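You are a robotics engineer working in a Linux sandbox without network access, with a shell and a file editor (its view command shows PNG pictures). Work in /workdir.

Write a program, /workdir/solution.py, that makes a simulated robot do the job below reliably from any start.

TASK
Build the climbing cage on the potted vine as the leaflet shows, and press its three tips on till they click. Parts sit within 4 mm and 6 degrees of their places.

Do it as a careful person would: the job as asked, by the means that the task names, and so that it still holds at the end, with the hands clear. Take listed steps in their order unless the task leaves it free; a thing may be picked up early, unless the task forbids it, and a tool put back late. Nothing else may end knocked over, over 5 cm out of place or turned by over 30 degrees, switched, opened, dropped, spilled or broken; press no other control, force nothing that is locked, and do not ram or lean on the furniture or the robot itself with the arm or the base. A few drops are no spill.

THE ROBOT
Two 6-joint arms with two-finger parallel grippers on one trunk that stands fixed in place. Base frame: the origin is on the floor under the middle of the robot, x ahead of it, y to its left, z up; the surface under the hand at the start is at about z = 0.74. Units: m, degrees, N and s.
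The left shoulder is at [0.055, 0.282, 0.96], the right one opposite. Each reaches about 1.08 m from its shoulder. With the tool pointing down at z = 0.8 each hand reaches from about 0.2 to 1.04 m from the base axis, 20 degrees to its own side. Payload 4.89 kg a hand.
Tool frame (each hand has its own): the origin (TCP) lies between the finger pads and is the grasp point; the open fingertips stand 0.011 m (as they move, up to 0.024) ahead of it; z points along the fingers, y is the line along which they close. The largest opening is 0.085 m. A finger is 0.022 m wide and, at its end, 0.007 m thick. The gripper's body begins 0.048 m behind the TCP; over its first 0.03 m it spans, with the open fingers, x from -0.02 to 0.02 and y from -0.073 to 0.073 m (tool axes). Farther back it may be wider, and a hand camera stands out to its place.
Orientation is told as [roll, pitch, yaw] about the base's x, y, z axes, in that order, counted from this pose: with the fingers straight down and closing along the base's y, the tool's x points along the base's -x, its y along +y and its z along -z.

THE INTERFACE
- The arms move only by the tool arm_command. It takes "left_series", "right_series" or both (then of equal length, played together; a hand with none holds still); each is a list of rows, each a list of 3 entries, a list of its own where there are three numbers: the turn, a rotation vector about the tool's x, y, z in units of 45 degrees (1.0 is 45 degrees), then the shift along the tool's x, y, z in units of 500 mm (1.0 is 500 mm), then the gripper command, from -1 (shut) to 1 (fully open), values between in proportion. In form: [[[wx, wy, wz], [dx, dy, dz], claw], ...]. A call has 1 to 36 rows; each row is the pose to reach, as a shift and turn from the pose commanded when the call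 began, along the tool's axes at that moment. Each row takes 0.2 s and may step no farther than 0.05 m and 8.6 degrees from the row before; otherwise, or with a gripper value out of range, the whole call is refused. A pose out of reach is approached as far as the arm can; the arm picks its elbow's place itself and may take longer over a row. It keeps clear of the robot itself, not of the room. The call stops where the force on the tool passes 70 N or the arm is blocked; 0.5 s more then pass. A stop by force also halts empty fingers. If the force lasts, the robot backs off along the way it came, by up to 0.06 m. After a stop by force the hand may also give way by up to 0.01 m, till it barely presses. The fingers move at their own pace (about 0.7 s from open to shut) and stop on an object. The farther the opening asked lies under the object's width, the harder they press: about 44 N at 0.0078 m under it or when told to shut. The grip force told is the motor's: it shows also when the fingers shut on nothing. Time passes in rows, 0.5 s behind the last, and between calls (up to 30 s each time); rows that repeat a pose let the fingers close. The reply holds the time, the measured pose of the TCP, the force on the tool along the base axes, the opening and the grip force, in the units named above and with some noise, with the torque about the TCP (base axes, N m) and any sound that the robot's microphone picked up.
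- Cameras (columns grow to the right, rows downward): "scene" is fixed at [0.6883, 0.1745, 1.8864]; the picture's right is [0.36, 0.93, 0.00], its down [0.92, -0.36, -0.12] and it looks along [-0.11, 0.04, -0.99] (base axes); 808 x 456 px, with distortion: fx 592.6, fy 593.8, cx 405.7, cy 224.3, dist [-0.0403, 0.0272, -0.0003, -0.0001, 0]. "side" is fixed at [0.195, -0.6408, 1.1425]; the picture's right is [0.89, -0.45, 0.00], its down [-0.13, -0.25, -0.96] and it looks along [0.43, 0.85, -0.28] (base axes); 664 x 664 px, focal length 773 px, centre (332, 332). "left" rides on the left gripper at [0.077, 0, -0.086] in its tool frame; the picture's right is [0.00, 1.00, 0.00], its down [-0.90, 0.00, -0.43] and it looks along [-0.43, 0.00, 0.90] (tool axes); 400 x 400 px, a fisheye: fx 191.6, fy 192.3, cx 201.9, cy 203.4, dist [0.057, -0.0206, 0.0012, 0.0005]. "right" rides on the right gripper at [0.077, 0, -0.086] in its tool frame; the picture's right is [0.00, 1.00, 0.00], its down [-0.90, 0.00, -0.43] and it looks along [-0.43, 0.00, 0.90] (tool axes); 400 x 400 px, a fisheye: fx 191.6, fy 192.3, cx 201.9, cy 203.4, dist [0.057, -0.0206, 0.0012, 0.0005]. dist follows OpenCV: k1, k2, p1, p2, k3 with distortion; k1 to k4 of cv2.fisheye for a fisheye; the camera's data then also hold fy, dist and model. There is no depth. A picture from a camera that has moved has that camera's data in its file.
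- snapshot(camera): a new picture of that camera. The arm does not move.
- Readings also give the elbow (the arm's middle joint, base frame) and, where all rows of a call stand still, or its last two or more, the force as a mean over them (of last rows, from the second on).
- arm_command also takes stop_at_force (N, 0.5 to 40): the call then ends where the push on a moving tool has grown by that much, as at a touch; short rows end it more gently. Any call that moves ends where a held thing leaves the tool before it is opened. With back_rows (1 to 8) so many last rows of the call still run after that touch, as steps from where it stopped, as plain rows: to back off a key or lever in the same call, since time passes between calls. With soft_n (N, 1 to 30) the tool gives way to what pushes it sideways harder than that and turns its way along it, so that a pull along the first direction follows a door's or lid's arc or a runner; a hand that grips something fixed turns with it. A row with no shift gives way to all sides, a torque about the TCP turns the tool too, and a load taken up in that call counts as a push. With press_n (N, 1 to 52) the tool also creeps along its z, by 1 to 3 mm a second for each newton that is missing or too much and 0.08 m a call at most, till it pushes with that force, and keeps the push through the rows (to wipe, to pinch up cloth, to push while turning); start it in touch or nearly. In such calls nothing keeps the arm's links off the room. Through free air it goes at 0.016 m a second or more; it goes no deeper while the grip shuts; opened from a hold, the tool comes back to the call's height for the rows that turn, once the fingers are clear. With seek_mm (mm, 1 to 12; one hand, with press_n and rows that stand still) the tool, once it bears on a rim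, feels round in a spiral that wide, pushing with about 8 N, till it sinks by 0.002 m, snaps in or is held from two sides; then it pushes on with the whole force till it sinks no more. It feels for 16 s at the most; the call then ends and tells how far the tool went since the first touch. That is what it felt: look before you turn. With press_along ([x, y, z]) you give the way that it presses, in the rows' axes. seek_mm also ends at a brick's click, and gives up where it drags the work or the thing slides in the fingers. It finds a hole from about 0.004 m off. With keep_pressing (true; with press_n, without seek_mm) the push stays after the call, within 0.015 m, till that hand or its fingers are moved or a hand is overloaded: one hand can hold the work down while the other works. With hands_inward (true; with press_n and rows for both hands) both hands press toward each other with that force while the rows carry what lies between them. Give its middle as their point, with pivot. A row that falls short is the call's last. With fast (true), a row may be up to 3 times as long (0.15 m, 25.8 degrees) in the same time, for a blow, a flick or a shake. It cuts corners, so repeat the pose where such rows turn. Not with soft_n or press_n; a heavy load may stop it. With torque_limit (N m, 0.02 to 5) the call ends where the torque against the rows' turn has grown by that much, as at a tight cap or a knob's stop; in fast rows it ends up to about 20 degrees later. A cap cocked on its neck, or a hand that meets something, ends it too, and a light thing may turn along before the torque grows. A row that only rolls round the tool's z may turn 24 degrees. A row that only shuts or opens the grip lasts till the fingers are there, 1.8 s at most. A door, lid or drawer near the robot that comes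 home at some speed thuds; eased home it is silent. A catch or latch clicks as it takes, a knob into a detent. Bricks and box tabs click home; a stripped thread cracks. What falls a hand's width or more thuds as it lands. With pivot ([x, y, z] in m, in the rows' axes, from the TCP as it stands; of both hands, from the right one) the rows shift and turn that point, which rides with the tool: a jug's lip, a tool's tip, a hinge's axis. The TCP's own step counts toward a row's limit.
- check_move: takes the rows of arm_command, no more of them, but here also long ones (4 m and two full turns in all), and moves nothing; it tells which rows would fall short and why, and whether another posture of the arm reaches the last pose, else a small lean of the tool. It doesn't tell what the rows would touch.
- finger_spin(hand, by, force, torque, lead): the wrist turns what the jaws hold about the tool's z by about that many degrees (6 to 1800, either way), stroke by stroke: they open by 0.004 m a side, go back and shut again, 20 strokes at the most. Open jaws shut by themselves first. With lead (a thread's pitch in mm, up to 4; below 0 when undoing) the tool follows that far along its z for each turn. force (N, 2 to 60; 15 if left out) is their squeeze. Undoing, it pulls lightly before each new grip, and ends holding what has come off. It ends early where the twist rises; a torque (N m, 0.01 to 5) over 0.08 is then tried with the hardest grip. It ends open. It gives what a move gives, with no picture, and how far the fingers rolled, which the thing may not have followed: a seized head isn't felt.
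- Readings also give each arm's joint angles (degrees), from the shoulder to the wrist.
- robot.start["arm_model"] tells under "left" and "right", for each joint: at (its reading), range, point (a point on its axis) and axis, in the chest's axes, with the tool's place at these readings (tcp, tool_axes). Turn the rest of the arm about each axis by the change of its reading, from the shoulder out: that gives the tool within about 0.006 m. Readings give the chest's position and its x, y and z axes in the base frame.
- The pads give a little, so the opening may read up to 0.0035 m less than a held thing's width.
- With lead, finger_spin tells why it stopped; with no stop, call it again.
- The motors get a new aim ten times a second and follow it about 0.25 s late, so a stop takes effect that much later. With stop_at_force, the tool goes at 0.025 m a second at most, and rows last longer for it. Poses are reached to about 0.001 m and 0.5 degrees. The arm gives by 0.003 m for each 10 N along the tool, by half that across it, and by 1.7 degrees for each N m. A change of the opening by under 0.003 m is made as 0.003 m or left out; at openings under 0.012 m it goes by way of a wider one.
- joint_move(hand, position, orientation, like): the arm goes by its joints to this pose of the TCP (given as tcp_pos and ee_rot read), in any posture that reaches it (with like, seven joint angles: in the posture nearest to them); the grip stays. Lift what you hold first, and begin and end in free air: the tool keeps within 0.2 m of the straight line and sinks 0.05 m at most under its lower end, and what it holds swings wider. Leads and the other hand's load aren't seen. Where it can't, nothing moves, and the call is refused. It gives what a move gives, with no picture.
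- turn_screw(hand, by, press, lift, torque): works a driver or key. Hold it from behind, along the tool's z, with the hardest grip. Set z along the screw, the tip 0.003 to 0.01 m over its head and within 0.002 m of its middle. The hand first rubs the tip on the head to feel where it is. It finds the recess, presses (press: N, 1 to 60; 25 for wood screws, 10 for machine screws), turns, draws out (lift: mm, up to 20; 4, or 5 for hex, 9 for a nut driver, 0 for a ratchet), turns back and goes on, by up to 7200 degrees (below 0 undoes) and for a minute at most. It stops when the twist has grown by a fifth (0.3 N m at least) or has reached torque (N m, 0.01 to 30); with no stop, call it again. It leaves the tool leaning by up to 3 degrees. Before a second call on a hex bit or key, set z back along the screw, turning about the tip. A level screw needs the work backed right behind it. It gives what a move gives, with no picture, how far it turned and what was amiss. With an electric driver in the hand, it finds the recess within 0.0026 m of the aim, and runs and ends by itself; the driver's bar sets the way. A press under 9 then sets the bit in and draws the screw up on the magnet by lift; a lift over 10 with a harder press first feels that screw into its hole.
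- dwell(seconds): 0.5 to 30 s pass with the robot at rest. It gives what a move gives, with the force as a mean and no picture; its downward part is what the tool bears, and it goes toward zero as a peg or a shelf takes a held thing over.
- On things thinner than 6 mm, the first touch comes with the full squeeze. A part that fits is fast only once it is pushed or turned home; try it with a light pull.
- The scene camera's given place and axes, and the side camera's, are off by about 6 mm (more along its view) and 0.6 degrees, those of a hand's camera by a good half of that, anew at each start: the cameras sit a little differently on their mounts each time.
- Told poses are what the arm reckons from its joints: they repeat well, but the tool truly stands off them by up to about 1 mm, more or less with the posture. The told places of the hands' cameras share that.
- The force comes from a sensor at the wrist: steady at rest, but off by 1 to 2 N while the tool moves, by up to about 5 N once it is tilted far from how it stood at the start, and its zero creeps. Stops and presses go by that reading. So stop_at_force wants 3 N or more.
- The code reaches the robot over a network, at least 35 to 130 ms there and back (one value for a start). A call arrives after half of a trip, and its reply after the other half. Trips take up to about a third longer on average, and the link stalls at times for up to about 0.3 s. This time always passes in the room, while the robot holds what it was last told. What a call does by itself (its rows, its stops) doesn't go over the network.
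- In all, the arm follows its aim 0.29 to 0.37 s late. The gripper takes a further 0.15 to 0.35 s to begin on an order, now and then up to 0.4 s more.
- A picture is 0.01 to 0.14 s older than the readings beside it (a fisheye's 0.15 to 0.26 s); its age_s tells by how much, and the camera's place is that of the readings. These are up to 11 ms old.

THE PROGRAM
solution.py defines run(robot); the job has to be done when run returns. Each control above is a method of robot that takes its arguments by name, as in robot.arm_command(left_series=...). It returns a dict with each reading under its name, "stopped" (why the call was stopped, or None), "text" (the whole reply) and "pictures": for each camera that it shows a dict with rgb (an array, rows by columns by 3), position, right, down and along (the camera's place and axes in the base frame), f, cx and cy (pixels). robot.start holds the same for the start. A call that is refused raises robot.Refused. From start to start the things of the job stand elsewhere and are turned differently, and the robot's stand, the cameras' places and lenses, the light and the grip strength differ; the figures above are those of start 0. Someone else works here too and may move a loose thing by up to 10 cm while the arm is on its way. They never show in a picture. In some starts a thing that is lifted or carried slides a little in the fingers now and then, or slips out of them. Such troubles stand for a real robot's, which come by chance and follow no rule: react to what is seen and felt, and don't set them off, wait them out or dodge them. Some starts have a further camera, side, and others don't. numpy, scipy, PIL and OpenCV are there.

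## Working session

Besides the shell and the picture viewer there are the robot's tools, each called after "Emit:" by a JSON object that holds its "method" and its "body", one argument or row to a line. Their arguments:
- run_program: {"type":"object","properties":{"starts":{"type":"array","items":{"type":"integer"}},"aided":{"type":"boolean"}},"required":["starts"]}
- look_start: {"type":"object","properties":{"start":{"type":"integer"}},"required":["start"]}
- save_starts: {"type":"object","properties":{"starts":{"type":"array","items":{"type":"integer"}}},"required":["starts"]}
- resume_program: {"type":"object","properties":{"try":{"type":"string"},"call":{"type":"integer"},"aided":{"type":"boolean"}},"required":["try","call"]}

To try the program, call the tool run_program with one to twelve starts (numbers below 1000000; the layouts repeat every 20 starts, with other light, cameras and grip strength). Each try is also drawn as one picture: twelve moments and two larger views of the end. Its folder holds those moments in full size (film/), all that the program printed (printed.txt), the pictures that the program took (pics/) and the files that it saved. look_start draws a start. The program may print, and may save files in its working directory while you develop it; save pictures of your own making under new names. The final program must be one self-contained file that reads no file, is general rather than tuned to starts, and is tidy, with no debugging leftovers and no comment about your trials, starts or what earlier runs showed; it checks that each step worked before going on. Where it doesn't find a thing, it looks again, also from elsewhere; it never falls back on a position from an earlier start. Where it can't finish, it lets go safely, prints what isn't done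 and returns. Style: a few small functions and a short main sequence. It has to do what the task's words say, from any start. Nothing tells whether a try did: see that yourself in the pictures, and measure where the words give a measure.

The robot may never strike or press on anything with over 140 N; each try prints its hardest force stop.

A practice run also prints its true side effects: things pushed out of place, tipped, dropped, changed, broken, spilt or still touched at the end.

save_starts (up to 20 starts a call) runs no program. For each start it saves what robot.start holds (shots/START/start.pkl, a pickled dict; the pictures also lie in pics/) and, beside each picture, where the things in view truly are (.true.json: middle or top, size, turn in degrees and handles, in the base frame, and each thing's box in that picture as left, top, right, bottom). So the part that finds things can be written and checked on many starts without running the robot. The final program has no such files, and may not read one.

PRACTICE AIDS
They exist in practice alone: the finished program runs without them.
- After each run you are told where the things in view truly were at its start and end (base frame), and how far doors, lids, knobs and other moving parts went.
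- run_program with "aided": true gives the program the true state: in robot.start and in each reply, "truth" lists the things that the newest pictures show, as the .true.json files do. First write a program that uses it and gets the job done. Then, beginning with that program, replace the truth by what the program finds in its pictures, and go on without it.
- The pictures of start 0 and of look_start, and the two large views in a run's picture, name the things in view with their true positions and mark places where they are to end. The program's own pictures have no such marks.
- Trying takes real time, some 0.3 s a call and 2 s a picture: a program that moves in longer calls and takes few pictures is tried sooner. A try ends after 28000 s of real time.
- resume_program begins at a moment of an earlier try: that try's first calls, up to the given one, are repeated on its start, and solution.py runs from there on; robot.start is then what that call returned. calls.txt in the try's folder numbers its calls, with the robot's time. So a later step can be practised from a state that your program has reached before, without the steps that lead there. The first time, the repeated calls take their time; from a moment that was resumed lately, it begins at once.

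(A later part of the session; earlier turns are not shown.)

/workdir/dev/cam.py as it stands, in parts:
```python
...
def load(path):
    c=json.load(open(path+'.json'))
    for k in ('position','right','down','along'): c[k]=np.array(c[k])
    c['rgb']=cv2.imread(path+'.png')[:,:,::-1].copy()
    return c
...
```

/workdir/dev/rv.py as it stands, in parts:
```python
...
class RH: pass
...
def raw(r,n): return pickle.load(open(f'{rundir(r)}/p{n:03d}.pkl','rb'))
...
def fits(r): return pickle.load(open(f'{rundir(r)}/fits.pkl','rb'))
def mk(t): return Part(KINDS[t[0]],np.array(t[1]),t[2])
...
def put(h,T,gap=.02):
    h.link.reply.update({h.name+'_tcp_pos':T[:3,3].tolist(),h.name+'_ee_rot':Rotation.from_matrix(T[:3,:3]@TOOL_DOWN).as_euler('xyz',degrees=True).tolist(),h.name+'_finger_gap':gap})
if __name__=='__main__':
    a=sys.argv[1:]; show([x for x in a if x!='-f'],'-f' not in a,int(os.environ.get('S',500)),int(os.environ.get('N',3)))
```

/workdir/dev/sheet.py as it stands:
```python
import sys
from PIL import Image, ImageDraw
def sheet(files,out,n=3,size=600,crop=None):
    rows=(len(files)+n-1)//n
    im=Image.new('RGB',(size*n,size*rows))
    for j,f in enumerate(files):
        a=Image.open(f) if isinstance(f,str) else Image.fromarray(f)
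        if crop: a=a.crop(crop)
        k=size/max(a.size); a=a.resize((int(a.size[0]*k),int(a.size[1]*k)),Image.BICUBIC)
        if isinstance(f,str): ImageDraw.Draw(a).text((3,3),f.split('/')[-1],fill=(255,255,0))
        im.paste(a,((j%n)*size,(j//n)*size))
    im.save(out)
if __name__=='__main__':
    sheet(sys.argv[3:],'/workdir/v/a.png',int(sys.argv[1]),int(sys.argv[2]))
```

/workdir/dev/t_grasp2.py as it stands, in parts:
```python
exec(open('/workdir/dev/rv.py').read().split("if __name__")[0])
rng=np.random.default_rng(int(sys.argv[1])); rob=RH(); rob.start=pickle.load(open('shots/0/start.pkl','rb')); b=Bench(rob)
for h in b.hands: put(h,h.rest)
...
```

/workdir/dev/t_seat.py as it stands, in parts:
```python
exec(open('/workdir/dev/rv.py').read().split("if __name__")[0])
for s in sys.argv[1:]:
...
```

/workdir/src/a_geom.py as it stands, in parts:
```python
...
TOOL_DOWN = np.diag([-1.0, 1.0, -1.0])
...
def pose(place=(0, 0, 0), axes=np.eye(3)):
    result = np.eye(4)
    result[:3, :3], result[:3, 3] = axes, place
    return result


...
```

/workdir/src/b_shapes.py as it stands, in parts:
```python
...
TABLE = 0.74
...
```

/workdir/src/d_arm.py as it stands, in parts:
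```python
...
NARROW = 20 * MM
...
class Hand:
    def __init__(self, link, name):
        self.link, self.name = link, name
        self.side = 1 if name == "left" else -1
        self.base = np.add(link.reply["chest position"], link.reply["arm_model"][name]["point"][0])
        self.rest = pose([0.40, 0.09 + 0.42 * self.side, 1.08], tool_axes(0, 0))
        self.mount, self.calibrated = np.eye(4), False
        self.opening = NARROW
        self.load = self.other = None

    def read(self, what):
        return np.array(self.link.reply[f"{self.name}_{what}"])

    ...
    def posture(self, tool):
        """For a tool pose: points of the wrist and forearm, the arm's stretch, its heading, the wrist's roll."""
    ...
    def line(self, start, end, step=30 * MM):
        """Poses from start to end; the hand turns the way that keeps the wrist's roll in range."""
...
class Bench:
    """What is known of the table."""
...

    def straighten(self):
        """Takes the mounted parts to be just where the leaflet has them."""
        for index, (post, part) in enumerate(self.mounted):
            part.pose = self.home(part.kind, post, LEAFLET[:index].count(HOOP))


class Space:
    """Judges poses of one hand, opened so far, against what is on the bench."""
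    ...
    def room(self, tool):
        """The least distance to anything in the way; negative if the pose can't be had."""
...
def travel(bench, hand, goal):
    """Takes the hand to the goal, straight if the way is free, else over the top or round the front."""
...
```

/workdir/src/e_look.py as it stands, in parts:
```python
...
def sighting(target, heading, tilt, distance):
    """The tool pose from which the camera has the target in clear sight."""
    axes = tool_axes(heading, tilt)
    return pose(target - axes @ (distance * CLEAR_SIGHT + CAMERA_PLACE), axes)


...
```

Emit:
{"method": "run_program", "body": {
  "starts": [13,14,15,16,17,18,19,20,31,32,23,4],
  "aided": true
}}

```text
start 13: the program ran to its end; ended at 897 s after 468 calls; force stops 0; side effects: none; picture: runs/012_start13/film.png
truly, at the start (base frame, m): potted vine middle [0.532, 0.131, 0.825], turned 173.0 degrees; long stake middle [0.69, -0.045, 0.813], turned -85.0 degrees; long stake middle [0.696, -0.107, 0.813], turned -85.0 degrees; long stake middle [0.701, -0.169, 0.813], turned -85.0 degrees; cage hoop middle [0.649, 0.545, 0.755], turned 128.0 degrees; short stake middle [0.632, -0.05, 0.795], turned -85.0 degrees; short stake middle [0.638, -0.112, 0.795], turned -85.0 degrees; short stake middle [0.643, -0.173, 0.795], turned -85.0 degrees; cage hoop middle [0.671, 0.382, 0.755], turned -89.0 degrees; stake tip middle [0.529, -0.17, 0.75], turned -153.0 degrees; stake tip middle [0.599, -0.06, 0.759], turned -69.0 degrees; stake tip middle [0.592, -0.164, 0.759], turned -75.0 degrees; stake board middle [0.638, -0.112, 0.753], turned -85.0 degrees; tea towel middle [0.856, -0.282, 0.763], its own corners [[0.866, -0.143, 0.741], [0.787, -0.289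, 0.741], [0.928, -0.389, 0.741], [0.934, -0.25, 0.752]], 23% lying open; hoop board middle [0.635, 0.46, 0.744], turned -90.0 degrees; cage leaflet middle [0.891, 0.36, 0.873], turned -93.0 degrees
truly, at the end (base frame, m): potted vine middle [0.588, 0.162, 0.825], turned 172.0 degrees; long stake middle [0.58, 0.108, 0.894], turned -17.0 degrees; long stake middle [0.545, 0.196, 0.894], turned -153.0 degrees; long stake middle [0.639, 0.182, 0.894], turned -85.0 degrees; cage hoop middle [0.585, 0.164, 1.013], turned 141.0 degrees; short stake middle [0.579, 0.108, 0.988], turned -81.0 degrees; short stake middle [0.544, 0.197, 0.988], turned -70.0 degrees; short stake middle [0.639, 0.182, 0.988], turned -83.0 degrees; cage hoop middle [0.587, 0.158, 0.936], turned -98.0 degrees; stake tip middle [0.639, 0.182, 1.033], turned -37.0 degrees; stake tip middle [0.579, 0.108, 1.033], turned 106.0 degrees; stake tip middle [0.544, 0.197, 1.033], turned 134.0 degrees; hoop board middle [0.635, 0.46, 0.744], turned -90.0 degrees
The cage is built and its tips are pressed on.
troubles [] heard ['snap', 'snap', 'snap'] mounted 11 cpu 79

start 14: the program ran to its end; ended at 507 s after 303 calls; force stops 0; side effects: none; picture: runs/012_start14/film.png
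truly, at the start (base frame, m): potted vine middle [0.644, 0.124, 0.825], turned -114.0 degrees; long stake middle [0.748, -0.058, 0.813], turned -90.0 degrees; long stake middle [0.748, -0.12, 0.813], turned -90.0 degrees; long stake middle [0.748, -0.182, 0.813], turned -90.0 degrees; cage hoop middle [0.663, 0.543, 0.755], turned -130.0 degrees; short stake middle [0.69, -0.058, 0.795], turned -90.0 degrees; short stake middle [0.69, -0.12, 0.795], turned -90.0 degrees; short stake middle [0.69, -0.182, 0.795], turned -90.0 degrees; cage hoop middle [0.677, 0.35, 0.755], turned 1.0 degrees; stake tip middle [0.62, -0.193, 0.759], turned 15.0 degrees; stake tip middle [0.585, -0.069, 0.75], turned 36.0 degrees; stake tip middle [0.692, -0.246, 0.75], turned -122.0 degrees; stake board middle [0.69, -0.12, 0.753], turned -90.0 degrees; tea towel middle [0.906, -0.282, 0.763], its own corners [[0.916, -0.143, 0.741], [0.837, -0.289, 0.741], [0.978, -0.389, 0.741], [0.984, -0.25, 0.752]], 23% lying open; hoop board middle [0.677, 0.428, 0.744], turned -89.0 degrees; yellow t-shirt middle [0.908, 0.025, 0.772], its own corners (two of the hem, then the upper outer ends) [[0.829, 0.02, 0.741], [0.901, 0.029, 0.741], [0.957, -0.074, 0.741], [0.853, 0.101, 0.741]], the middle of its top edge [0.992, 0.002, 0.745], 20% lying open
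truly, at the end (base frame, m): potted vine middle [0.644, 0.124, 0.825], turned -114.0 degrees; long stake middle [0.748, -0.058, 0.813], turned -90.0 degrees; long stake middle [0.748, -0.12, 0.813], turned -90.0 degrees; long stake middle [0.748, -0.182, 0.813], turned -90.0 degrees; cage hoop middle [0.663, 0.543, 0.755], turned -130.0 degrees; short stake middle [0.69, -0.058, 0.795], turned -90.0 degrees; short stake middle [0.69, -0.12, 0.795], turned -90.0 degrees; short stake middle [0.69, -0.182, 0.795], turned -90.0 degrees; cage hoop middle [0.677, 0.35, 0.755], turned 1.0 degrees; stake tip middle [0.62, -0.193, 0.759], turned 15.0 degrees; stake tip middle [0.585, -0.069, 0.75], turned 36.0 degrees; stake tip middle [0.692, -0.246, 0.75], turned -122.0 degrees; hoop board middle [0.677, 0.428, 0.744], turned -89.0 degrees
Setback: the right camera's views don't agree.
Setback: the right camera's views don't agree.
Setback: the right camera's views don't agree.
Setback: the right camera's views don't agree.
Setback: the right camera's views don't agree.
Not mounted: long stake, long stake, long stake, hoop, short stake, short stake, short stake, hoop, tip, tip, tip.
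troubles ['#74', '#131', '#188', '#245', '#302'] heard None mounted 0 cpu 69

start 15: the program ran to its end; ended at 314 s after 183 calls; force stops 0; side effects: none; picture: runs/012_start15/film.png
truly, at the start (base frame, m): potted vine middle [0.482, 0.077, 0.825], turned -3.0 degrees; long stake middle [0.66, -0.12, 0.813], turned -94.0 degrees; long stake middle [0.655, -0.181, 0.813], turned -94.0 degrees; long stake middle [0.651, -0.243, 0.813], turned -94.0 degrees; cage hoop middle [0.536, 0.52, 0.753], turned 120.0 degrees; short stake middle [0.602, -0.115, 0.795], turned -94.0 degrees; short stake middle [0.598, -0.177, 0.795], turned -94.0 degrees; short stake middle [0.593, -0.239, 0.795], turned -94.0 degrees; cage hoop middle [0.522, 0.303, 0.755], turned -68.0 degrees; stake tip middle [0.544, -0.111, 0.763], turned -94.0 degrees; stake tip middle [0.535, -0.197, 0.759], turned -174.0 degrees; stake tip middle [0.516, -0.237, 0.759], turned -20.0 degrees; tea towel middle [0.806, -0.332, 0.763], its own corners [[0.816, -0.194, 0.741], [0.737, -0.339, 0.741], [0.878, -0.44, 0.741], [0.884, -0.3, 0.752]], 23% lying open; stake board middle [0.598, -0.177, 0.753], turned -94.0 degrees; rack rail middle [0.805, -0.025, 1.386], turned -90.0 degrees; yellow t-shirt middle [0.808, -0.026, 0.772], its own corners (two of the hem, then the upper outer ends) [[0.729, -0.03, 0.741], [0.801, -0.022, 0.741], [0.857, -0.124, 0.741], [0.753, 0.051, 0.741]], the middle of its top edge [0.892, -0.048, 0.745], 20% lying open
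truly, at the end (base frame, m): potted vine middle [0.482, 0.077, 0.825], turned -3.0 degrees; long stake middle [0.66, -0.12, 0.813], turned -94.0 degrees; long stake middle [0.655, -0.181, 0.813], turned -94.0 degrees; long stake middle [0.651, -0.243, 0.813], turned -94.0 degrees; cage hoop middle [0.536, 0.52, 0.753], turned 120.0 degrees; short stake middle [0.602, -0.115, 0.795], turned -94.0 degrees; short stake middle [0.598, -0.177, 0.795], turned -94.0 degrees; short stake middle [0.593, -0.239, 0.795], turned -94.0 degrees; cage hoop middle [0.522, 0.303, 0.755], turned -68.0 degrees; stake tip middle [0.544, -0.111, 0.763], turned -94.0 degrees; stake tip middle [0.535, -0.197, 0.759], turned -174.0 degrees; stake tip middle [0.516, -0.237, 0.759], turned -20.0 degrees; hoop board middle [0.582, 0.368, 0.744], turned -92.0 degrees; stake board middle [0.598, -0.177, 0.753], turned -94.0 degrees
Setback: the left hand did not get there: None.
Setback: the left hand did not get there: None.
Setback: the left hand did not get there: None.
Setback: the left hand did not get there: None.
Setback: the left hand did not get there: None.
Not mounted: long stake, long stake, long stake, hoop, short stake, short stake, short stake, hoop, tip, tip, tip.
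troubles ['#38', '#74', '#110', '#146', '#182'] heard None mounted 0 cpu 40

start 16: the program ran to its end; ended at 857 s after 465 calls; force stops 0; side effects: none; picture: runs/012_start16/film.png
truly, at the start (base frame, m): potted vine middle [0.5, 0.152, 0.825], turned 13.0 degrees; long stake middle [0.648, -0.008, 0.813], turned -90.0 degrees; long stake middle [0.648, -0.07, 0.813], turned -90.0 degrees; long stake middle [0.648, -0.132, 0.813], turned -90.0 degrees; cage hoop middle [0.55, 0.612, 0.755], turned 174.0 degrees; short stake middle [0.59, -0.008, 0.795], turned -90.0 degrees; short stake middle [0.59, -0.07, 0.795], turned -90.0 degrees; short stake middle [0.59, -0.132, 0.795], turned -90.0 degrees; cage hoop middle [0.58, 0.379, 0.755], turned -52.0 degrees; stake tip middle [0.535, -0.035, 0.759], turned -8.0 degrees; stake tip middle [0.557, -0.098, 0.759], turned 96.0 degrees; stake tip middle [0.489, -0.125, 0.75], turned -170.0 degrees; stake board middle [0.59, -0.07, 0.753], turned -90.0 degrees; tea towel middle [0.806, -0.232, 0.763], its own corners [[0.816, -0.094, 0.741], [0.737, -0.239, 0.741], [0.878, -0.34, 0.741], [0.884, -0.2, 0.752]], 23% lying open; cage leaflet middle [0.839, 0.477, 0.873], turned -93.0 degrees; yellow t-shirt middle [0.808, 0.074, 0.772], its own corners (two of the hem, then the upper outer ends) [[0.729, 0.07, 0.741], [0.801, 0.078, 0.741], [0.857, -0.024, 0.741], [0.753, 0.151, 0.741]], the middle of its top edge [0.892, 0.052, 0.745], 20% lying open
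truly, at the end (base frame, m): potted vine middle [0.5, 0.153, 0.825], turned 13.0 degrees; long stake middle [0.459, 0.115, 0.894], turned -50.0 degrees; long stake middle [0.553, 0.136, 0.894], turned -82.0 degrees; long stake middle [0.488, 0.206, 0.894], turned -4.0 degrees; cage hoop middle [0.499, 0.156, 1.013], turned 103.0 degrees; short stake middle [0.46, 0.114, 0.988], turned -77.0 degrees; short stake middle [0.553, 0.137, 0.988], turned -70.0 degrees; short stake middle [0.488, 0.206, 0.988], turned -72.0 degrees; cage hoop middle [0.497, 0.149, 0.936], turned -137.0 degrees; stake tip middle [0.46, 0.115, 1.033], turned 134.0 degrees; stake tip middle [0.553, 0.137, 1.033], turned 135.0 degrees; stake tip middle [0.488, 0.206, 1.033], turned 63.0 degrees; hoop board middle [0.58, 0.495, 0.744], turned -91.0 degrees
The cage is built and its tips are pressed on.
troubles ['#213'] heard ['snap', 'snap', 'snap'] mounted 11 cpu 78

start 17: the program ran to its end; ended at 507 s after 299 calls; force stops 0; side effects: none; picture: runs/012_start17/film.png
truly, at the start (base frame, m): potted vine middle [0.574, 0.131, 0.825], turned 5.0 degrees; long stake middle [0.69, 0.001, 0.813], turned -86.0 degrees; long stake middle [0.695, -0.061, 0.813], turned -86.0 degrees; long stake middle [0.699, -0.122, 0.813], turned -86.0 degrees; cage hoop middle [0.65, 0.624, 0.755], turned 71.0 degrees; short stake middle [0.632, -0.003, 0.795], turned -86.0 degrees; short stake middle [0.637, -0.065, 0.795], turned -86.0 degrees; short stake middle [0.641, -0.127, 0.795], turned -86.0 degrees; cage hoop middle [0.656, 0.393, 0.755], turned -176.0 degrees; stake tip middle [0.598, 0.001, 0.759], turned 57.0 degrees; stake tip middle [0.572, -0.048,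 0.759], turned 172.0 degrees; stake tip middle [0.544, -0.087, 0.756], turned 92.0 degrees; stake board middle [0.637, -0.065, 0.753], turned -86.0 degrees; hoop board middle [0.624, 0.505, 0.744], turned -91.0 degrees; yellow t-shirt middle [0.858, 0.074, 0.772], its own corners (two of the hem, then the upper outer ends) [[0.779, 0.07, 0.741], [0.851, 0.078, 0.741], [0.907, -0.024, 0.741], [0.803, 0.151, 0.741]], the middle of its top edge [0.942, 0.052, 0.745], 20% lying open; cage leaflet middle [0.89, 0.447, 0.873], turned -95.0 degrees
truly, at the end (base frame, m): potted vine middle [0.574, 0.131, 0.825], turned 5.0 degrees; long stake middle [0.77, 0.024, 0.813], turned -76.0 degrees; long stake middle [0.784, -0.036, 0.813], turned -86.0 degrees; long stake middle [0.798, -0.096, 0.813], turned -77.0 degrees; cage hoop middle [0.65, 0.624, 0.755], turned 71.0 degrees; short stake middle [0.713, 0.011, 0.795], turned -76.0 degrees; short stake middle [0.728, -0.049, 0.795], turned -77.0 degrees; short stake middle [0.742, -0.109, 0.795], turned -77.0 degrees; cage hoop middle [0.656, 0.393, 0.755], turned -176.0 degrees; stake tip middle [0.679, 0.009, 0.759], turned 66.0 degrees; stake tip middle [0.661, -0.044, 0.759], turned -179.0 degrees; stake tip middle [0.547, -0.087, 0.75], turned 93.0 degrees; hoop board middle [0.624, 0.505, 0.744], turned -91.0 degrees
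Setback: the right camera's views don't agree.
Setback: the right camera's views don't agree.
Setback: the right camera's views don't agree.
Setback: the right camera's views don't agree.
Setback: the right camera's views don't agree.
Not mounted: long stake, long stake, long stake, hoop, short stake, short stake, short stake, hoop, tip, tip, tip.
troubles ['#73', '#130', '#187', '#244', '#298'] heard None mounted 0 cpu 73

start 18: the program ran to its end; ended at 17 s after 8 calls; force stops 0; side effects: none; picture: runs/012_start18/film.png
truly, at the start (base frame, m): potted vine middle [0.606, 0.137, 0.825], turned 91.0 degrees; long stake middle [0.648, -0.058, 0.813], turned -90.0 degrees; long stake middle [0.648, -0.12, 0.813], turned -90.0 degrees; long stake middle [0.648, -0.182, 0.813], turned -90.0 degrees; cage hoop middle [0.614, 0.519, 0.755], turned -170.0 degrees; short stake middle [0.59, -0.058, 0.795], turned -90.0 degrees; short stake middle [0.59, -0.12, 0.795], turned -90.0 degrees; short stake middle [0.59, -0.182, 0.795], turned -90.0 degrees; cage hoop middle [0.538, 0.361, 0.755], turned 72.0 degrees; stake tip middle [0.444, -0.151, 0.75], turned 178.0 degrees; stake tip middle [0.537, -0.083, 0.759], turned -96.0 degrees; stake tip middle [0.521, -0.239, 0.75], turned 116.0 degrees; cage leaflet middle [0.845, 0.426, 0.873], turned -88.0 degrees; hoop board middle [0.58, 0.415, 0.744], turned -90.0 degrees; tea towel middle [0.806, -0.282, 0.763], its own corners [[0.816, -0.143, 0.741], [0.737, -0.289, 0.741], [0.878, -0.389, 0.741], [0.884, -0.25, 0.752]], 23% lying open; yellow t-shirt middle [0.808, 0.025, 0.772], its own corners (two of the hem, then the upper outer ends) [[0.729, 0.02, 0.741], [0.801, 0.029, 0.741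], [0.857, -0.074, 0.741], [0.753, 0.101, 0.741]], the middle of its top edge [0.892, 0.002, 0.745], 20% lying open
truly, at the end (base frame, m): potted vine middle [0.606, 0.137, 0.825], turned 91.0 degrees; long stake middle [0.648, -0.058, 0.813], turned -90.0 degrees; long stake middle [0.648, -0.12, 0.813], turned -90.0 degrees; long stake middle [0.648, -0.182, 0.813], turned -90.0 degrees; cage hoop middle [0.614, 0.519, 0.755], turned -170.0 degrees; short stake middle [0.59, -0.058, 0.795], turned -90.0 degrees; short stake middle [0.59, -0.12, 0.795], turned -90.0 degrees; short stake middle [0.59, -0.182, 0.795], turned -90.0 degrees; cage hoop middle [0.538, 0.361, 0.755], turned 72.0 degrees; stake tip middle [0.444, -0.151, 0.75], turned 178.0 degrees; stake tip middle [0.537, -0.083, 0.759], turned -96.0 degrees; stake tip middle [0.521, -0.239, 0.75], turned 116.0 degrees; stake board middle [0.59, -0.12, 0.753], turned -90.0 degrees
Setback: no free way for the left hand.
Setback: no free way for the left hand.
Setback: no free way for the left hand.
Setback: no free way for the left hand.
Setback: no free way for the left hand.
Not mounted: long stake, long stake, long stake, hoop, short stake, short stake, short stake, hoop, tip, tip, tip.
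troubles ['#2', '#3', '#4', '#5', '#6'] heard None mounted 0 cpu 1

start 19: the program ran to its end; ended at 897 s after 489 calls; force stops 0; side effects: none; picture: runs/012_start19/film.png
truly, at the start (base frame, m): potted vine middle [0.622, 0.113, 0.825], turned -4.0 degrees; long stake middle [0.748, -0.058, 0.813], turned -90.0 degrees; long stake middle [0.748, -0.12, 0.813], turned -90.0 degrees; long stake middle [0.748, -0.182, 0.813], turned -90.0 degrees; cage hoop middle [0.645, 0.53, 0.755], turned 103.0 degrees; short stake middle [0.69, -0.058, 0.795], turned -90.0 degrees; short stake middle [0.69, -0.12, 0.795], turned -90.0 degrees; short stake middle [0.69, -0.182, 0.795], turned -90.0 degrees; cage hoop middle [0.633, 0.316, 0.755], turned -154.0 degrees; stake tip middle [0.795, -0.103, 0.75], turned -66.0 degrees; stake tip middle [0.655, -0.14, 0.759], turned -172.0 degrees; stake tip middle [0.636, -0.048, 0.759], turned 116.0 degrees; stake board middle [0.69, -0.12, 0.753], turned -90.0 degrees; tea towel middle [0.906, -0.282, 0.763], its own corners [[0.916, -0.143, 0.741], [0.837, -0.289, 0.741], [0.978, -0.389, 0.741], [0.984, -0.25, 0.752]], 23% lying open; hoop board middle [0.681, 0.407, 0.744], turned -91.0 degrees
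truly, at the end (base frame, m): potted vine middle [0.679, 0.156, 0.825], turned -5.0 degrees; long stake middle [0.629, 0.132, 0.894], turned -68.0 degrees; long stake middle [0.724, 0.124, 0.894], turned -118.0 degrees; long stake middle [0.684, 0.211, 0.894], turned -23.0 degrees; cage hoop middle [0.679, 0.159, 1.013], turned 85.0 degrees; short stake middle [0.629, 0.131, 0.988], turned -76.0 degrees; short stake middle [0.724, 0.124, 0.988], turned -78.0 degrees; short stake middle [0.684, 0.21, 0.988], turned -77.0 degrees; cage hoop middle [0.676, 0.154, 0.936], turned -155.0 degrees; stake tip middle [0.724, 0.124, 1.033], turned 32.0 degrees; stake tip middle [0.684, 0.21, 1.033], turned 137.0 degrees; stake tip middle [0.629, 0.131, 1.033], turned 178.0 degrees; hoop board middle [0.681, 0.407, 0.744], turned -91.0 degrees
Setback: the right camera's views don't agree.
The cage is built and its tips are pressed on.
troubles ['#74'] heard ['snap', 'snap', 'snap'] mounted 11 cpu 82

start 20: the program ran to its end; ended at 325 s after 183 calls; force stops 0; side effects: none; picture: runs/012_start20/film.png
truly, at the start (base frame, m): potted vine middle [0.599, 0.157, 0.825], turned 26.0 degrees; long stake middle [0.648, -0.008, 0.813], turned -90.0 degrees; long stake middle [0.648, -0.07, 0.813], turned -90.0 degrees; long stake middle [0.648, -0.132, 0.813], turned -90.0 degrees; cage hoop middle [0.597, 0.622, 0.755], turned 136.0 degrees; short stake middle [0.59, -0.008, 0.795], turned -90.0 degrees; short stake middle [0.59, -0.07, 0.795], turned -90.0 degrees; short stake middle [0.59, -0.132, 0.795], turned -90.0 degrees; cage hoop middle [0.538, 0.393, 0.755], turned 108.0 degrees; stake tip middle [0.521, -0.039, 0.759], turned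 -158.0 degrees; stake tip middle [0.494, -0.087, 0.753], turned -96.0 degrees; stake tip middle [0.672, -0.18, 0.75], turned -155.0 degrees; cage leaflet middle [0.83, 0.454, 0.873], turned -91.0 degrees; hoop board middle [0.579, 0.468, 0.744], turned -90.0 degrees; stake board middle [0.59, -0.07, 0.753], turned -90.0 degrees; yellow t-shirt middle [0.808, 0.074, 0.772], its own corners (two of the hem, then the upper outer ends) [[0.729, 0.07, 0.741], [0.801, 0.078, 0.741], [0.857, -0.024, 0.741], [0.753, 0.151, 0.741]], the middle of its top edge [0.892, 0.052, 0.745], 20% lying open
truly, at the end (base frame, m): potted vine middle [0.599, 0.157, 0.825], turned 26.0 degrees; long stake middle [0.648, -0.008, 0.813], turned -90.0 degrees; long stake middle [0.648, -0.07, 0.813], turned -90.0 degrees; long stake middle [0.648, -0.132, 0.813], turned -90.0 degrees; cage hoop middle [0.597, 0.622, 0.755], turned 136.0 degrees; short stake middle [0.59, -0.008, 0.795], turned -90.0 degrees; short stake middle [0.59, -0.07, 0.795], turned -90.0 degrees; short stake middle [0.59, -0.132, 0.795], turned -90.0 degrees; cage hoop middle [0.538, 0.393, 0.755], turned 108.0 degrees; stake tip middle [0.521, -0.039, 0.759], turned -158.0 degrees; stake tip middle [0.494, -0.087, 0.753], turned -96.0 degrees; stake tip middle [0.672, -0.18, 0.75], turned -155.0 degrees; hoop board middle [0.579, 0.468, 0.744], turned -90.0 degrees
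Setback: the left hand did not get there: None.
Setback: the left hand did not get there: None.
Setback: the left hand did not get there: None.
Setback: the left hand did not get there: None.
Setback: the left hand did not get there: None.
Not mounted: long stake, long stake, long stake, hoop, short stake, short stake, short stake, hoop, tip, tip, tip.
troubles ['#38', '#74', '#110', '#146', '#182'] heard None mounted 0 cpu 29

start 31: the program ran to its end; ended at 310 s after 182 calls; force stops 0; side effects: none; picture: runs/012_start31/film.png
truly, at the start (base frame, m): potted vine middle [0.506, 0.232, 0.825], turned -55.0 degrees; long stake middle [0.648, 0.042, 0.813], turned -90.0 degrees; long stake middle [0.648, -0.02, 0.813], turned -90.0 degrees; long stake middle [0.648, -0.082, 0.813], turned -90.0 degrees; cage hoop middle [0.609, 0.634, 0.755], turned 0.0 degrees; short stake middle [0.59, 0.042, 0.795], turned -90.0 degrees; short stake middle [0.59, -0.02, 0.795], turned -90.0 degrees; short stake middle [0.59, -0.082, 0.795], turned -90.0 degrees; cage hoop middle [0.531, 0.452, 0.755], turned -82.0 degrees; stake tip middle [0.558, 0.029, 0.759], turned 80.0 degrees; stake tip middle [0.531, 0.09, 0.75], turned 84.0 degrees; stake tip middle [0.607, -0.128, 0.752], turned -12.0 degrees; stake board middle [0.59, -0.02, 0.753], turned -90.0 degrees; tea towel middle [0.806, -0.182, 0.763], its own corners [[0.816, -0.044, 0.741], [0.737, -0.189, 0.741], [0.878, -0.29, 0.741], [0.884, -0.15, 0.752]], 23% lying open; hoop board middle [0.578, 0.527, 0.744], turned -89.0 degrees; yellow t-shirt middle [0.808, 0.124, 0.772], its own corners (two of the hem, then the upper outer ends) [[0.729, 0.12, 0.741], [0.801, 0.128, 0.741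], [0.857, 0.026, 0.741], [0.753, 0.201, 0.741]], the middle of its top edge [0.892, 0.102, 0.745], 20% lying open
truly, at the end (base frame, m): potted vine middle [0.506, 0.232, 0.825], turned -55.0 degrees; long stake middle [0.648, 0.042, 0.813], turned -90.0 degrees; long stake middle [0.648, -0.02, 0.813], turned -90.0 degrees; long stake middle [0.648, -0.082, 0.813], turned -90.0 degrees; cage hoop middle [0.609, 0.634, 0.755], turned 0.0 degrees; short stake middle [0.59, 0.042, 0.795], turned -90.0 degrees; short stake middle [0.59, -0.02, 0.795], turned -90.0 degrees; short stake middle [0.59, -0.082, 0.795], turned -90.0 degrees; cage hoop middle [0.531, 0.452, 0.755], turned -82.0 degrees; stake tip middle [0.558, 0.029, 0.759], turned 80.0 degrees; stake tip middle [0.531, 0.09, 0.75], turned 84.0 degrees; stake tip middle [0.607, -0.128, 0.752], turned -12.0 degrees; hoop board middle [0.578, 0.527, 0.744], turned -89.0 degrees
Setback: the left hand did not get there: None.
Setback: the left hand did not get there: None.
Setback: the left hand did not get there: None.
Setback: the left hand did not get there: None.
Setback: the left hand did not get there: None.
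Not mounted: long stake, long stake, long stake, hoop, short stake, short stake, short stake, hoop, tip, tip, tip.
troubles ['#37', '#73', '#109', '#145', '#181'] heard None mounted 0 cpu 30

start 32: the program ran to its end; ended at 953 s after 517 calls; force stops 0; side effects: none; picture: runs/012_start32/film.png
truly, at the start (base frame, m): potted vine middle [0.57, 0.218, 0.825], turned 21.0 degrees; long stake middle [0.688, 0.052, 0.813], turned -86.0 degrees; long stake middle [0.692, -0.01, 0.813], turned -86.0 degrees; long stake middle [0.696, -0.072, 0.813], turned -86.0 degrees; cage hoop middle [0.657, 0.633, 0.755], turned -78.0 degrees; short stake middle [0.63, 0.048, 0.795], turned -86.0 degrees; short stake middle [0.634, -0.014, 0.795], turned -86.0 degrees; short stake middle [0.638, -0.076, 0.795], turned -86.0 degrees; cage hoop middle [0.585, 0.438, 0.755], turned 8.0 degrees; stake tip middle [0.582, -0.122, 0.753], turned 7.0 degrees; stake tip middle [0.558, 0.09, 0.75], turned -99.0 degrees; stake tip middle [0.561, -0.019, 0.759], turned -118.0 degrees; stake board middle [0.634, -0.014, 0.753], turned -86.0 degrees; hoop board middle [0.623, 0.511, 0.744], turned -89.0 degrees; tea towel middle [0.856, -0.182, 0.763], its own corners [[0.866, -0.044, 0.741], [0.787, -0.189, 0.741], [0.928, -0.29, 0.741], [0.934, -0.15, 0.752]], 23% lying open; cage leaflet middle [0.886, 0.512, 0.873], turned -96.0 degrees
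truly, at the end (base frame, m): potted vine middle [0.57, 0.218, 0.825], turned 21.0 degrees; long stake middle [0.535, 0.176, 0.894], turned -35.0 degrees; long stake middle [0.624, 0.21, 0.894], turned -69.0 degrees; long stake middle [0.55, 0.27, 0.894], turned -3.0 degrees; cage hoop middle [0.567, 0.215, 1.013], turned -129.0 degrees; short stake middle [0.535, 0.175, 0.988], turned -66.0 degrees; short stake middle [0.623, 0.209, 0.988], turned -69.0 degrees; short stake middle [0.55, 0.27, 0.988], turned -64.0 degrees; cage hoop middle [0.574, 0.218, 0.936], turned -8.0 degrees; stake tip middle [0.623, 0.209, 1.033], turned 149.0 degrees; stake tip middle [0.535, 0.175, 1.033], turned -177.0 degrees; stake tip middle [0.55, 0.27, 1.033], turned 133.0 degrees; hoop board middle [0.623, 0.511, 0.744], turned -89.0 degrees
Setback: the left hand did not get there: stopped in row 8 (left hand): the held thing left the tool; the commanded pose is now the measured one.
The cage is built and its tips are pressed on.
troubles ['#305'] heard ['thud', 'snap', 'snap', 'snap'] mounted 11 cpu 83

start 23: the program ran to its end; ended at 517 s after 303 calls; force stops 0; side effects: none; picture: runs/012_start23/film.png
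truly, at the start (base frame, m): potted vine middle [0.616, 0.251, 0.825], turned -40.0 degrees; long stake middle [0.748, 0.092, 0.813], turned -90.0 degrees; long stake middle [0.748, 0.03, 0.813], turned -90.0 degrees; long stake middle [0.748, -0.032, 0.813], turned -90.0 degrees; cage hoop middle [0.67, 0.652, 0.755], turned 114.0 degrees; short stake middle [0.69, 0.092, 0.795], turned -90.0 degrees; short stake middle [0.69, 0.03, 0.795], turned -90.0 degrees; short stake middle [0.69, -0.032, 0.795], turned -90.0 degrees; cage hoop middle [0.66, 0.462, 0.755], turned -55.0 degrees; stake tip middle [0.718, -0.086, 0.75], turned 86.0 degrees; stake tip middle [0.785, 0.001, 0.753], turned 96.0 degrees; stake tip middle [0.651, -0.034, 0.759], turned -105.0 degrees; stake board middle [0.69, 0.03, 0.753], turned -90.0 degrees
truly, at the end (base frame, m): potted vine middle [0.616, 0.251, 0.825], turned -40.0 degrees; long stake middle [0.748, 0.092, 0.813], turned -90.0 degrees; long stake middle [0.748, 0.03, 0.813], turned -90.0 degrees; long stake middle [0.748, -0.032, 0.813], turned -90.0 degrees; cage hoop middle [0.67, 0.652, 0.755], turned 114.0 degrees; short stake middle [0.69, 0.092, 0.795], turned -90.0 degrees; short stake middle [0.69, 0.03, 0.795], turned -90.0 degrees; short stake middle [0.69, -0.032, 0.795], turned -90.0 degrees; cage hoop middle [0.66, 0.462, 0.755], turned -55.0 degrees; stake tip middle [0.718, -0.086, 0.75], turned 86.0 degrees; stake tip middle [0.785, 0.001, 0.753], turned 96.0 degrees; stake tip middle [0.651, -0.034, 0.759], turned -105.0 degrees; hoop board middle [0.659, 0.577, 0.744], turned -82.0 degrees
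Setback: the right camera's views don't agree.
Setback: the right camera's views don't agree.
Setback: the right camera's views don't agree.
Setback: the right camera's views don't agree.
Setback: the right camera's views don't agree.
Not mounted: long stake, long stake, long stake, hoop, short stake, short stake, short stake, hoop, tip, tip, tip.
troubles ['#74', '#131', '#188', '#245', '#302'] heard None mounted 0 cpu 63

start 4: the program ran to its end; ended at 15 s after 7 calls; force stops 0; side effects: none; picture: runs/012_start4/film.png
truly, at the start (base frame, m): potted vine middle [0.482, 0.174, 0.825], turned 146.0 degrees; long stake middle [0.648, -0.008, 0.813], turned -90.0 degrees; long stake middle [0.648, -0.07, 0.813], turned -90.0 degrees; long stake middle [0.648, -0.132, 0.813], turned -90.0 degrees; cage hoop middle [0.572, 0.599, 0.755], turned -3.0 degrees; short stake middle [0.59, -0.008, 0.795], turned -90.0 degrees; short stake middle [0.59, -0.07, 0.795], turned -90.0 degrees; short stake middle [0.59, -0.132, 0.795], turned -90.0 degrees; cage hoop middle [0.563, 0.443, 0.755], turned -3.0 degrees; stake tip middle [0.619, 0.039, 0.752], turned -171.0 degrees; stake tip middle [0.526, -0.035, 0.759], turned -170.0 degrees; stake tip middle [0.693, 0.023, 0.75], turned 10.0 degrees; cage leaflet middle [0.848, 0.5, 0.873], turned -94.0 degrees; hoop board middle [0.569, 0.521, 0.744], turned -93.0 degrees; stake board middle [0.59, -0.07, 0.753], turned -90.0 degrees; yellow t-shirt middle [0.808, 0.074, 0.772], its own corners (two of the hem, then the upper outer ends) [[0.729, 0.07, 0.741], [0.801, 0.078, 0.741], [0.857, -0.024, 0.741], [0.753, 0.151, 0.741]], the middle of its top edge [0.892, 0.052, 0.745], 20% lying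 open
truly, at the end (base frame, m): potted vine middle [0.482, 0.174, 0.825], turned 146.0 degrees; long stake middle [0.648, -0.008, 0.813], turned -90.0 degrees; long stake middle [0.648, -0.07, 0.813], turned -90.0 degrees; long stake middle [0.648, -0.132, 0.813], turned -90.0 degrees; cage hoop middle [0.572, 0.599, 0.755], turned -3.0 degrees; short stake middle [0.59, -0.008, 0.795], turned -90.0 degrees; short stake middle [0.59, -0.07, 0.795], turned -90.0 degrees; short stake middle [0.59, -0.132, 0.795], turned -90.0 degrees; cage hoop middle [0.563, 0.443, 0.755], turned -3.0 degrees; stake tip middle [0.619, 0.039, 0.752], turned -171.0 degrees; stake tip middle [0.526, -0.035, 0.759], turned -170.0 degrees; stake tip middle [0.693, 0.023, 0.75], turned 10.0 degrees; rack rail middle [0.805, 0.075, 1.386], turned -90.0 degrees; stake board middle [0.59, -0.07, 0.753], turned -90.0 degrees; tea towel middle [0.806, -0.232, 0.763], its own corners [[0.816, -0.094, 0.741], [0.737, -0.239, 0.741], [0.878, -0.34, 0.741], [0.884, -0.2, 0.752]], 23% lying open
Setback: no free way for the left hand.
Setback: no free way for the left hand.
Setback: no free way for the left hand.
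Setback: no free way for the left hand.
Setback: no free way for the left hand.
Not mounted: long stake, long stake, long stake, hoop, short stake, short stake, short stake, hoop, tip, tip, tip.
troubles ['#1', '#2', '#3', '#4', '#5'] heard None mounted 0 cpu 1
```

```bash
cd /workdir; for s in 18 4; do echo == $s; head -6 runs/012_start$s/log.txt | cut -c1-200; done; for s in 15 20 31; do echo == $s; grep -m1 -B3 "TROUBLE" runs/012_start$s/log.txt | cut -c1-200; done; for s in 14 17 23 19; do echo == $s; grep -v "^  t" runs/012_start$s/log.txt | grep -m1 -B5 "TROUBLE" | cut -c1-330; done; grep -m1 -B12 "TROUBLE" runs/012_start16/log.txt | cut -c1-250
```

```text
== 18
== build #0
  t2.1 #1 l n7  at [ 667.3  241.3 1083. ] err [-0.3 -0.8  0.3] F[-0.5  0.  -0.2] gap 20.4 j6 4 
  t4.4 #2 r n8  at [ 399.9 -330.4 1079.2] err [-0.1 -0.4 -0.8] F[ 0.1 -0.4  0.1] gap 20.0 j6 -8 
!! TROUBLE build no free way for the left hand
== build #2
  t6.7 #3 l n7  at [ 667.2  241.4 1132.8] err [-0.4 -0.1  0.2] F[-0.5  0.3  0. ] gap 20.4 j6 4 
== 4
== build #0
  t2.1 #1 l n7  at [ 672.9  372.5 1095.1] err [ 0.3 -0.1  0.2] F[0.2 0.3 1.6] gap 19.8 j6 -8 
!! TROUBLE build no free way for the left hand
== build #1
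  t4.4 #2 l n7  at [ 672.8  372.5 1145.1] err [-0.1  0.   0. ] F[0.7 0.2 0.5] gap 19.8 j6 -8 
!! TROUBLE build no free way for the left hand
== 15
== calibrate #34 left hoop
  t62.2 #35 l n18  at [545.6 500.6 883. ] err [-0.5 -0.5 -0.1] F[ 0.3 -0.5  0.2] gap 20.0 j6 -75 
  t67.5 #38 l n22  at [ 390.9  492.4 1042.8] err [46.5  3.8 60.7] F[-1.1  0.   0.4] gap 20.0 j6 -61 
!! TROUBLE calibrate the left hand did not get there: None
== 20
== calibrate #34 left hoop
  t61.7 #35 l n22  at [546.2 373.7 876.5] err [-0.  -1.1  0.5] F[ 0.2  0.5 -0.3] gap 20.1 j6 -75 
  t67.3 #38 l n22  at [ 406.8  403.4 1036.5] err [42.8 -8.1 73.4] F[ 0.1  0.4 -0.7] gap 20.1 j6 -57 
!! TROUBLE calibrate the left hand did not get there: None
== 31
== calibrate #33 left hoop
  t59.0 #34 l n22  at [542.3 440.6 871.1] err [ 0.4 -0.4  0.1] F[-0.2  0.   0.4] gap 19.6 j6 -76 
  t64.3 #37 l n22  at [ 397.2  448.4 1030.6] err [57.  -3.3 60.6] F[-0.4 -1.2 -0.1] gap 19.6 j6 -61 
!! TROUBLE calibrate the left hand did not get there: None
== 14
 find#6 short stake [15, 16, 17]  [ 672.  -178.4  772.3] lean 1.1/156 m0.75/255;  [ 669.5 -123.2  776.4] lean 0.6/172 m0.62/208;  [674.5 -65.4 772.4] lean 3.6/-155 m0.58/197
 find#7 long stake [15, 16, 17]  [ 716.4 -123.8  771.9] lean 2.8/13 m0.65/305;  [ 720.9 -178.1  772.5] lean 1.2/15 m0.61/209;  [ 721.5 -177.3  874.4] lean 179.4/-78 m0.49/172
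== calibrate #59 right short stake
 fit#8 [18, 19, 20, 21, 22] [ 687.9 -172.7  758.3] 0.20/125 0.29/176 | short stake [687.  -66.5 758.4] lean 1.3/-74 m0.26/159 moved [ 12.5  -1.1 -14. ] 3.6deg
 mount [-4.6 -8.5 34.8] [-0.3  0.6  0.2]
!! TROUBLE calibrate the right camera's views don't agree
== 17
 find#6 short stake [15, 16, 17]  [636.9  -4.8 738.9] lean 2.0/74 m0.74/186;  [642.6 -66.  735.2] lean 3.3/59 m0.68/207;  [ 657.4 -125.5  714.1] lean 2.9/20 m0.70/184
 find#7 long stake [15, 16, 17]  [713.6 -53.1 720.1] lean 5.8/27 m0.91/349;  [ 721.6 -120.8  718.9] lean 3.8/13 m0.87/347;  [700.9   7.6 733.6] lean 2.2/52 m0.67/235
== calibrate #58 right short stake
 fit#8 [18, 19, 20, 21, 22] [634.6   8.4 738.5] 0.55/319 0.61/378 | short stake [ 647.9 -115.6  733.8] lean 1.1/-90 m0.68/432 moved [-9.5  9.8 19.7] 3.5deg
 mount [  9.4 -10.9  -0.6] [-0.2  1.   0.7]
!! TROUBLE calibrate the right camera's views don't agree
== 23
 find#6 short stake [15, 16, 17]  [676.6 -35.  778.3] lean 2.2/165 m0.60/203;  [675.7  20.4 781.3] lean 3.7/-166 m0.45/144;  [719.  108.  774.4] lean 60.2/-142 m0.44/93
 find#7 long stake [15, 16, 17]  [724.9 -34.6 768.7] lean 0.6/42 m0.65/233;  [723.4 -34.  873.7] lean 175.8/-10 m0.60/212;  [720.4  22.4 763.5] lean 7.2/-151 m0.47/162
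== calibrate #59 right short stake
 fit#8 [18, 19, 20, 21, 22] [686.8 -26.8 764.6] 0.31/201 | short stake [686.   24.9 781.6] lean 7.1/-80 m0.27/194 moved [10.3  4.5  0.3] 7.8deg
 mount [  1.1 -11.   40.6] [-0.6  0.2  0.1]
!! TROUBLE calibrate the right camera's views don't agree
== 19
 find#6 short stake [15, 16, 17]  [ 712.9 -116.8  721.5] lean 0.5/55 m0.76/212;  [ 705.6 -183.6  722.1] lean 2.0/-18 m0.72/203;  [719.2 -43.8 712.5] lean 1.4/5 m0.68/170
 find#7 long stake [15, 16, 17]  [777.2 -46.2 720.7] lean 5.8/16 m0.83/290;  [ 769.6 -183.5  729.8] lean 2.9/-15 m0.88/249;  [ 782.6 -115.7  726.5] lean 1.5/-178 m0.87/241
== calibrate #59 right short stake
 fit#8 [18, 19, 20, 21, 22] [ 689.5 -118.7  749. ] 0.72/444 0.68/440 | short stake [689.7 -54.8 748.8] lean 0.2/-148 m0.73/408 moved [-29.5 -11.   36.4] 1.6deg
 mount [  1.1  -0.9 -13.4] [-0.3 -0.3  0.1]
!! TROUBLE calibrate the right camera's views don't agree
== take #203 right short stake [ 590.9 -132.   749.8] lean 0.3/-30 m0.88/761
  t378.4 #204 r n9  at [ 565.6 -146.7  843.7] err [ 0.3 -0.4  0.2] F[-0.8 -1.7 -0.5] gap 27.3 j6 -16 
 fit#33 [60] short stake [ 591.1 -131.8  749. ] lean 0.3/-119 m0.99/178 moved [ 0.3  0.2 -0.8] 0.4deg
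  t381.5 #207 r n4  at [ 578.5 -139.1  817.6] err [ 0.1 -0.   0.1] F[-1.4 -1.5 -0.7] gap 27.3 j6 -14 
  t384.0 #208 r n9 {'stop_at_force': 6} at [ 587.2 -134.3  800. ] err [ 0.1 -0.  -0.1] F[-1.1 -1.3 -0.5] gap 27.3 j6 -15 
  t385.3 #209 r n1  at [ 587.3 -134.4  799.8] err [ 0.1 -0.1 -0.2] F[-0.6 -1.5 -0.1] gap 15.6 j6 -15 
== mount #209 right
  t387.4 #210 r n7  at [ 587.2 -134.5  825. ] err [-0.1 -0.1  0.2] F[-0.7 -1.8 -1.4] gap 15.6 j6 -15 
  t388.7 #211 r n3  at [ 587.2 -134.4  849.8] err [ 0.   0.1 -0.2] F[-0.7 -1.6 -1.2] gap 15.6 j6 -15 
== try_on #211 right
  t393.2 #212 r n18  at [ 486.9  201.8 1038.4] err [ 1.3 -0.5  2. ] F[-1.4 -2.  -1.8] gap 15.6 j6 0 
  t396.9 #213 l n15  at [ 400.4  317.1 1082. ] err [ 0.3 23.1  0.7] F[1.2 3.3 1.1] gap 18.7 j6 -91 
!! TROUBLE try_on the left hand did not get there: None
```

```bash
cd /workdir && cat > /tmp/t.py <<'E'
exec(open('/workdir/dev/rv.py').read().split("if __name__")[0])
s0=pickle.load(open('shots/0/start.pkl','rb')); print(s0['arm_model']['left']['range'])
for r,n in (('012_20',10),('012_15',10),('012_31',10)):
    rob=RH(); rob.start=s0; b=Bench(rob); F=fits(r)
    i=next(i for i,f in enumerate(F) if f['parts'] and f['parts'][0][0]=='hoop'); b.pot=mk(F[i-1]['parts'][0]); b.loose=[mk(t) for t in F[i]['parts']]
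    d=raw(r,F[i]['pics'][-1]+1); h=b.hands[0]
    for x in b.hands: put(x,d['hands'][x.name][0])
    tgt=b.loose[0].middle; hd=h.posture(pose(tgt,TOOL_DOWN))[2]; sp=Space(b,h,NARROW)
    for dd in np.arange(.2,.4,.02):
        g=sighting(tgt,hd-20,45,dd)
        if sp.room(g)>.02 and g[2,3]>TABLE+.07: break
    print(r,tgt,dd,g[:3,3],'stretch',h.posture(g)[1],'rooms',sp.room(h.tool),sp.room(g))
    print('  straight',np.array([sp.room(t) for t in h.line(h.tool,g,.015)])*1e3)
    h.move=lambda *gs:[print('  via',x[:3,3],round(h.posture(x)[1],3)) for x in gs]
    travel(b,h,g)
E
python3 /tmp/t.py
```

```text
[[-170.0, 170.0], [-95.0, 112.0], [0.0, 0.0], [2.0, 164.0], [-66.0, 273.0], [-170.0, 170.0], [-175.0, 175.0]]
012_20 [0.54 0.39 0.76] 0.35999999999999993 [0.36 0.41 0.96] stretch 0.2020110332616667 rooms 0.09391732706074045 0.20785874483010325
  straight [   97.5    102.32   106.62   112.14   118.54   125.99   134.16 -1000.   -1000.   -1000.   -1000.   -1000.   -1000.     207.86]
  via [0.55 0.37 1.04] 0.451
  via [0.36 0.41 1.04] 0.271
  via [0.36 0.41 0.96] 0.202
012_15 [0.53 0.51 0.76] 0.3799999999999999 [0.34 0.49 0.98] stretch 0.22406308831154753 rooms 0.08950507730839344 0.229120407065694
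  straight [   94.71   100.2    106.85   113.61   121.24   129.68   138.78   148.59 -1000.   -1000.   -1000.   -1000.   -1000.   -1000.     229.12]
  via [0.55 0.5  1.04] 0.458
  via [0.34 0.49 1.04] 0.281
  via [0.34 0.49 0.98] 0.224
012_31 [0.53 0.45 0.75] 0.3799999999999999 [0.34 0.45 0.97] stretch 0.21355209433900918 rooms 0.09333653559316299 0.2203702040355051
  straight [   98.17   101.84   106.27   111.75   118.05   125.29   133.22   141.75 -1000.   -1000.   -1000.   -1000.   -1000.   -1000.     209.62   220.37]
  via [0.54 0.44 1.03] 0.441
  via [0.34 0.45 1.03] 0.27
  via [0.34 0.45 0.97] 0.214
```

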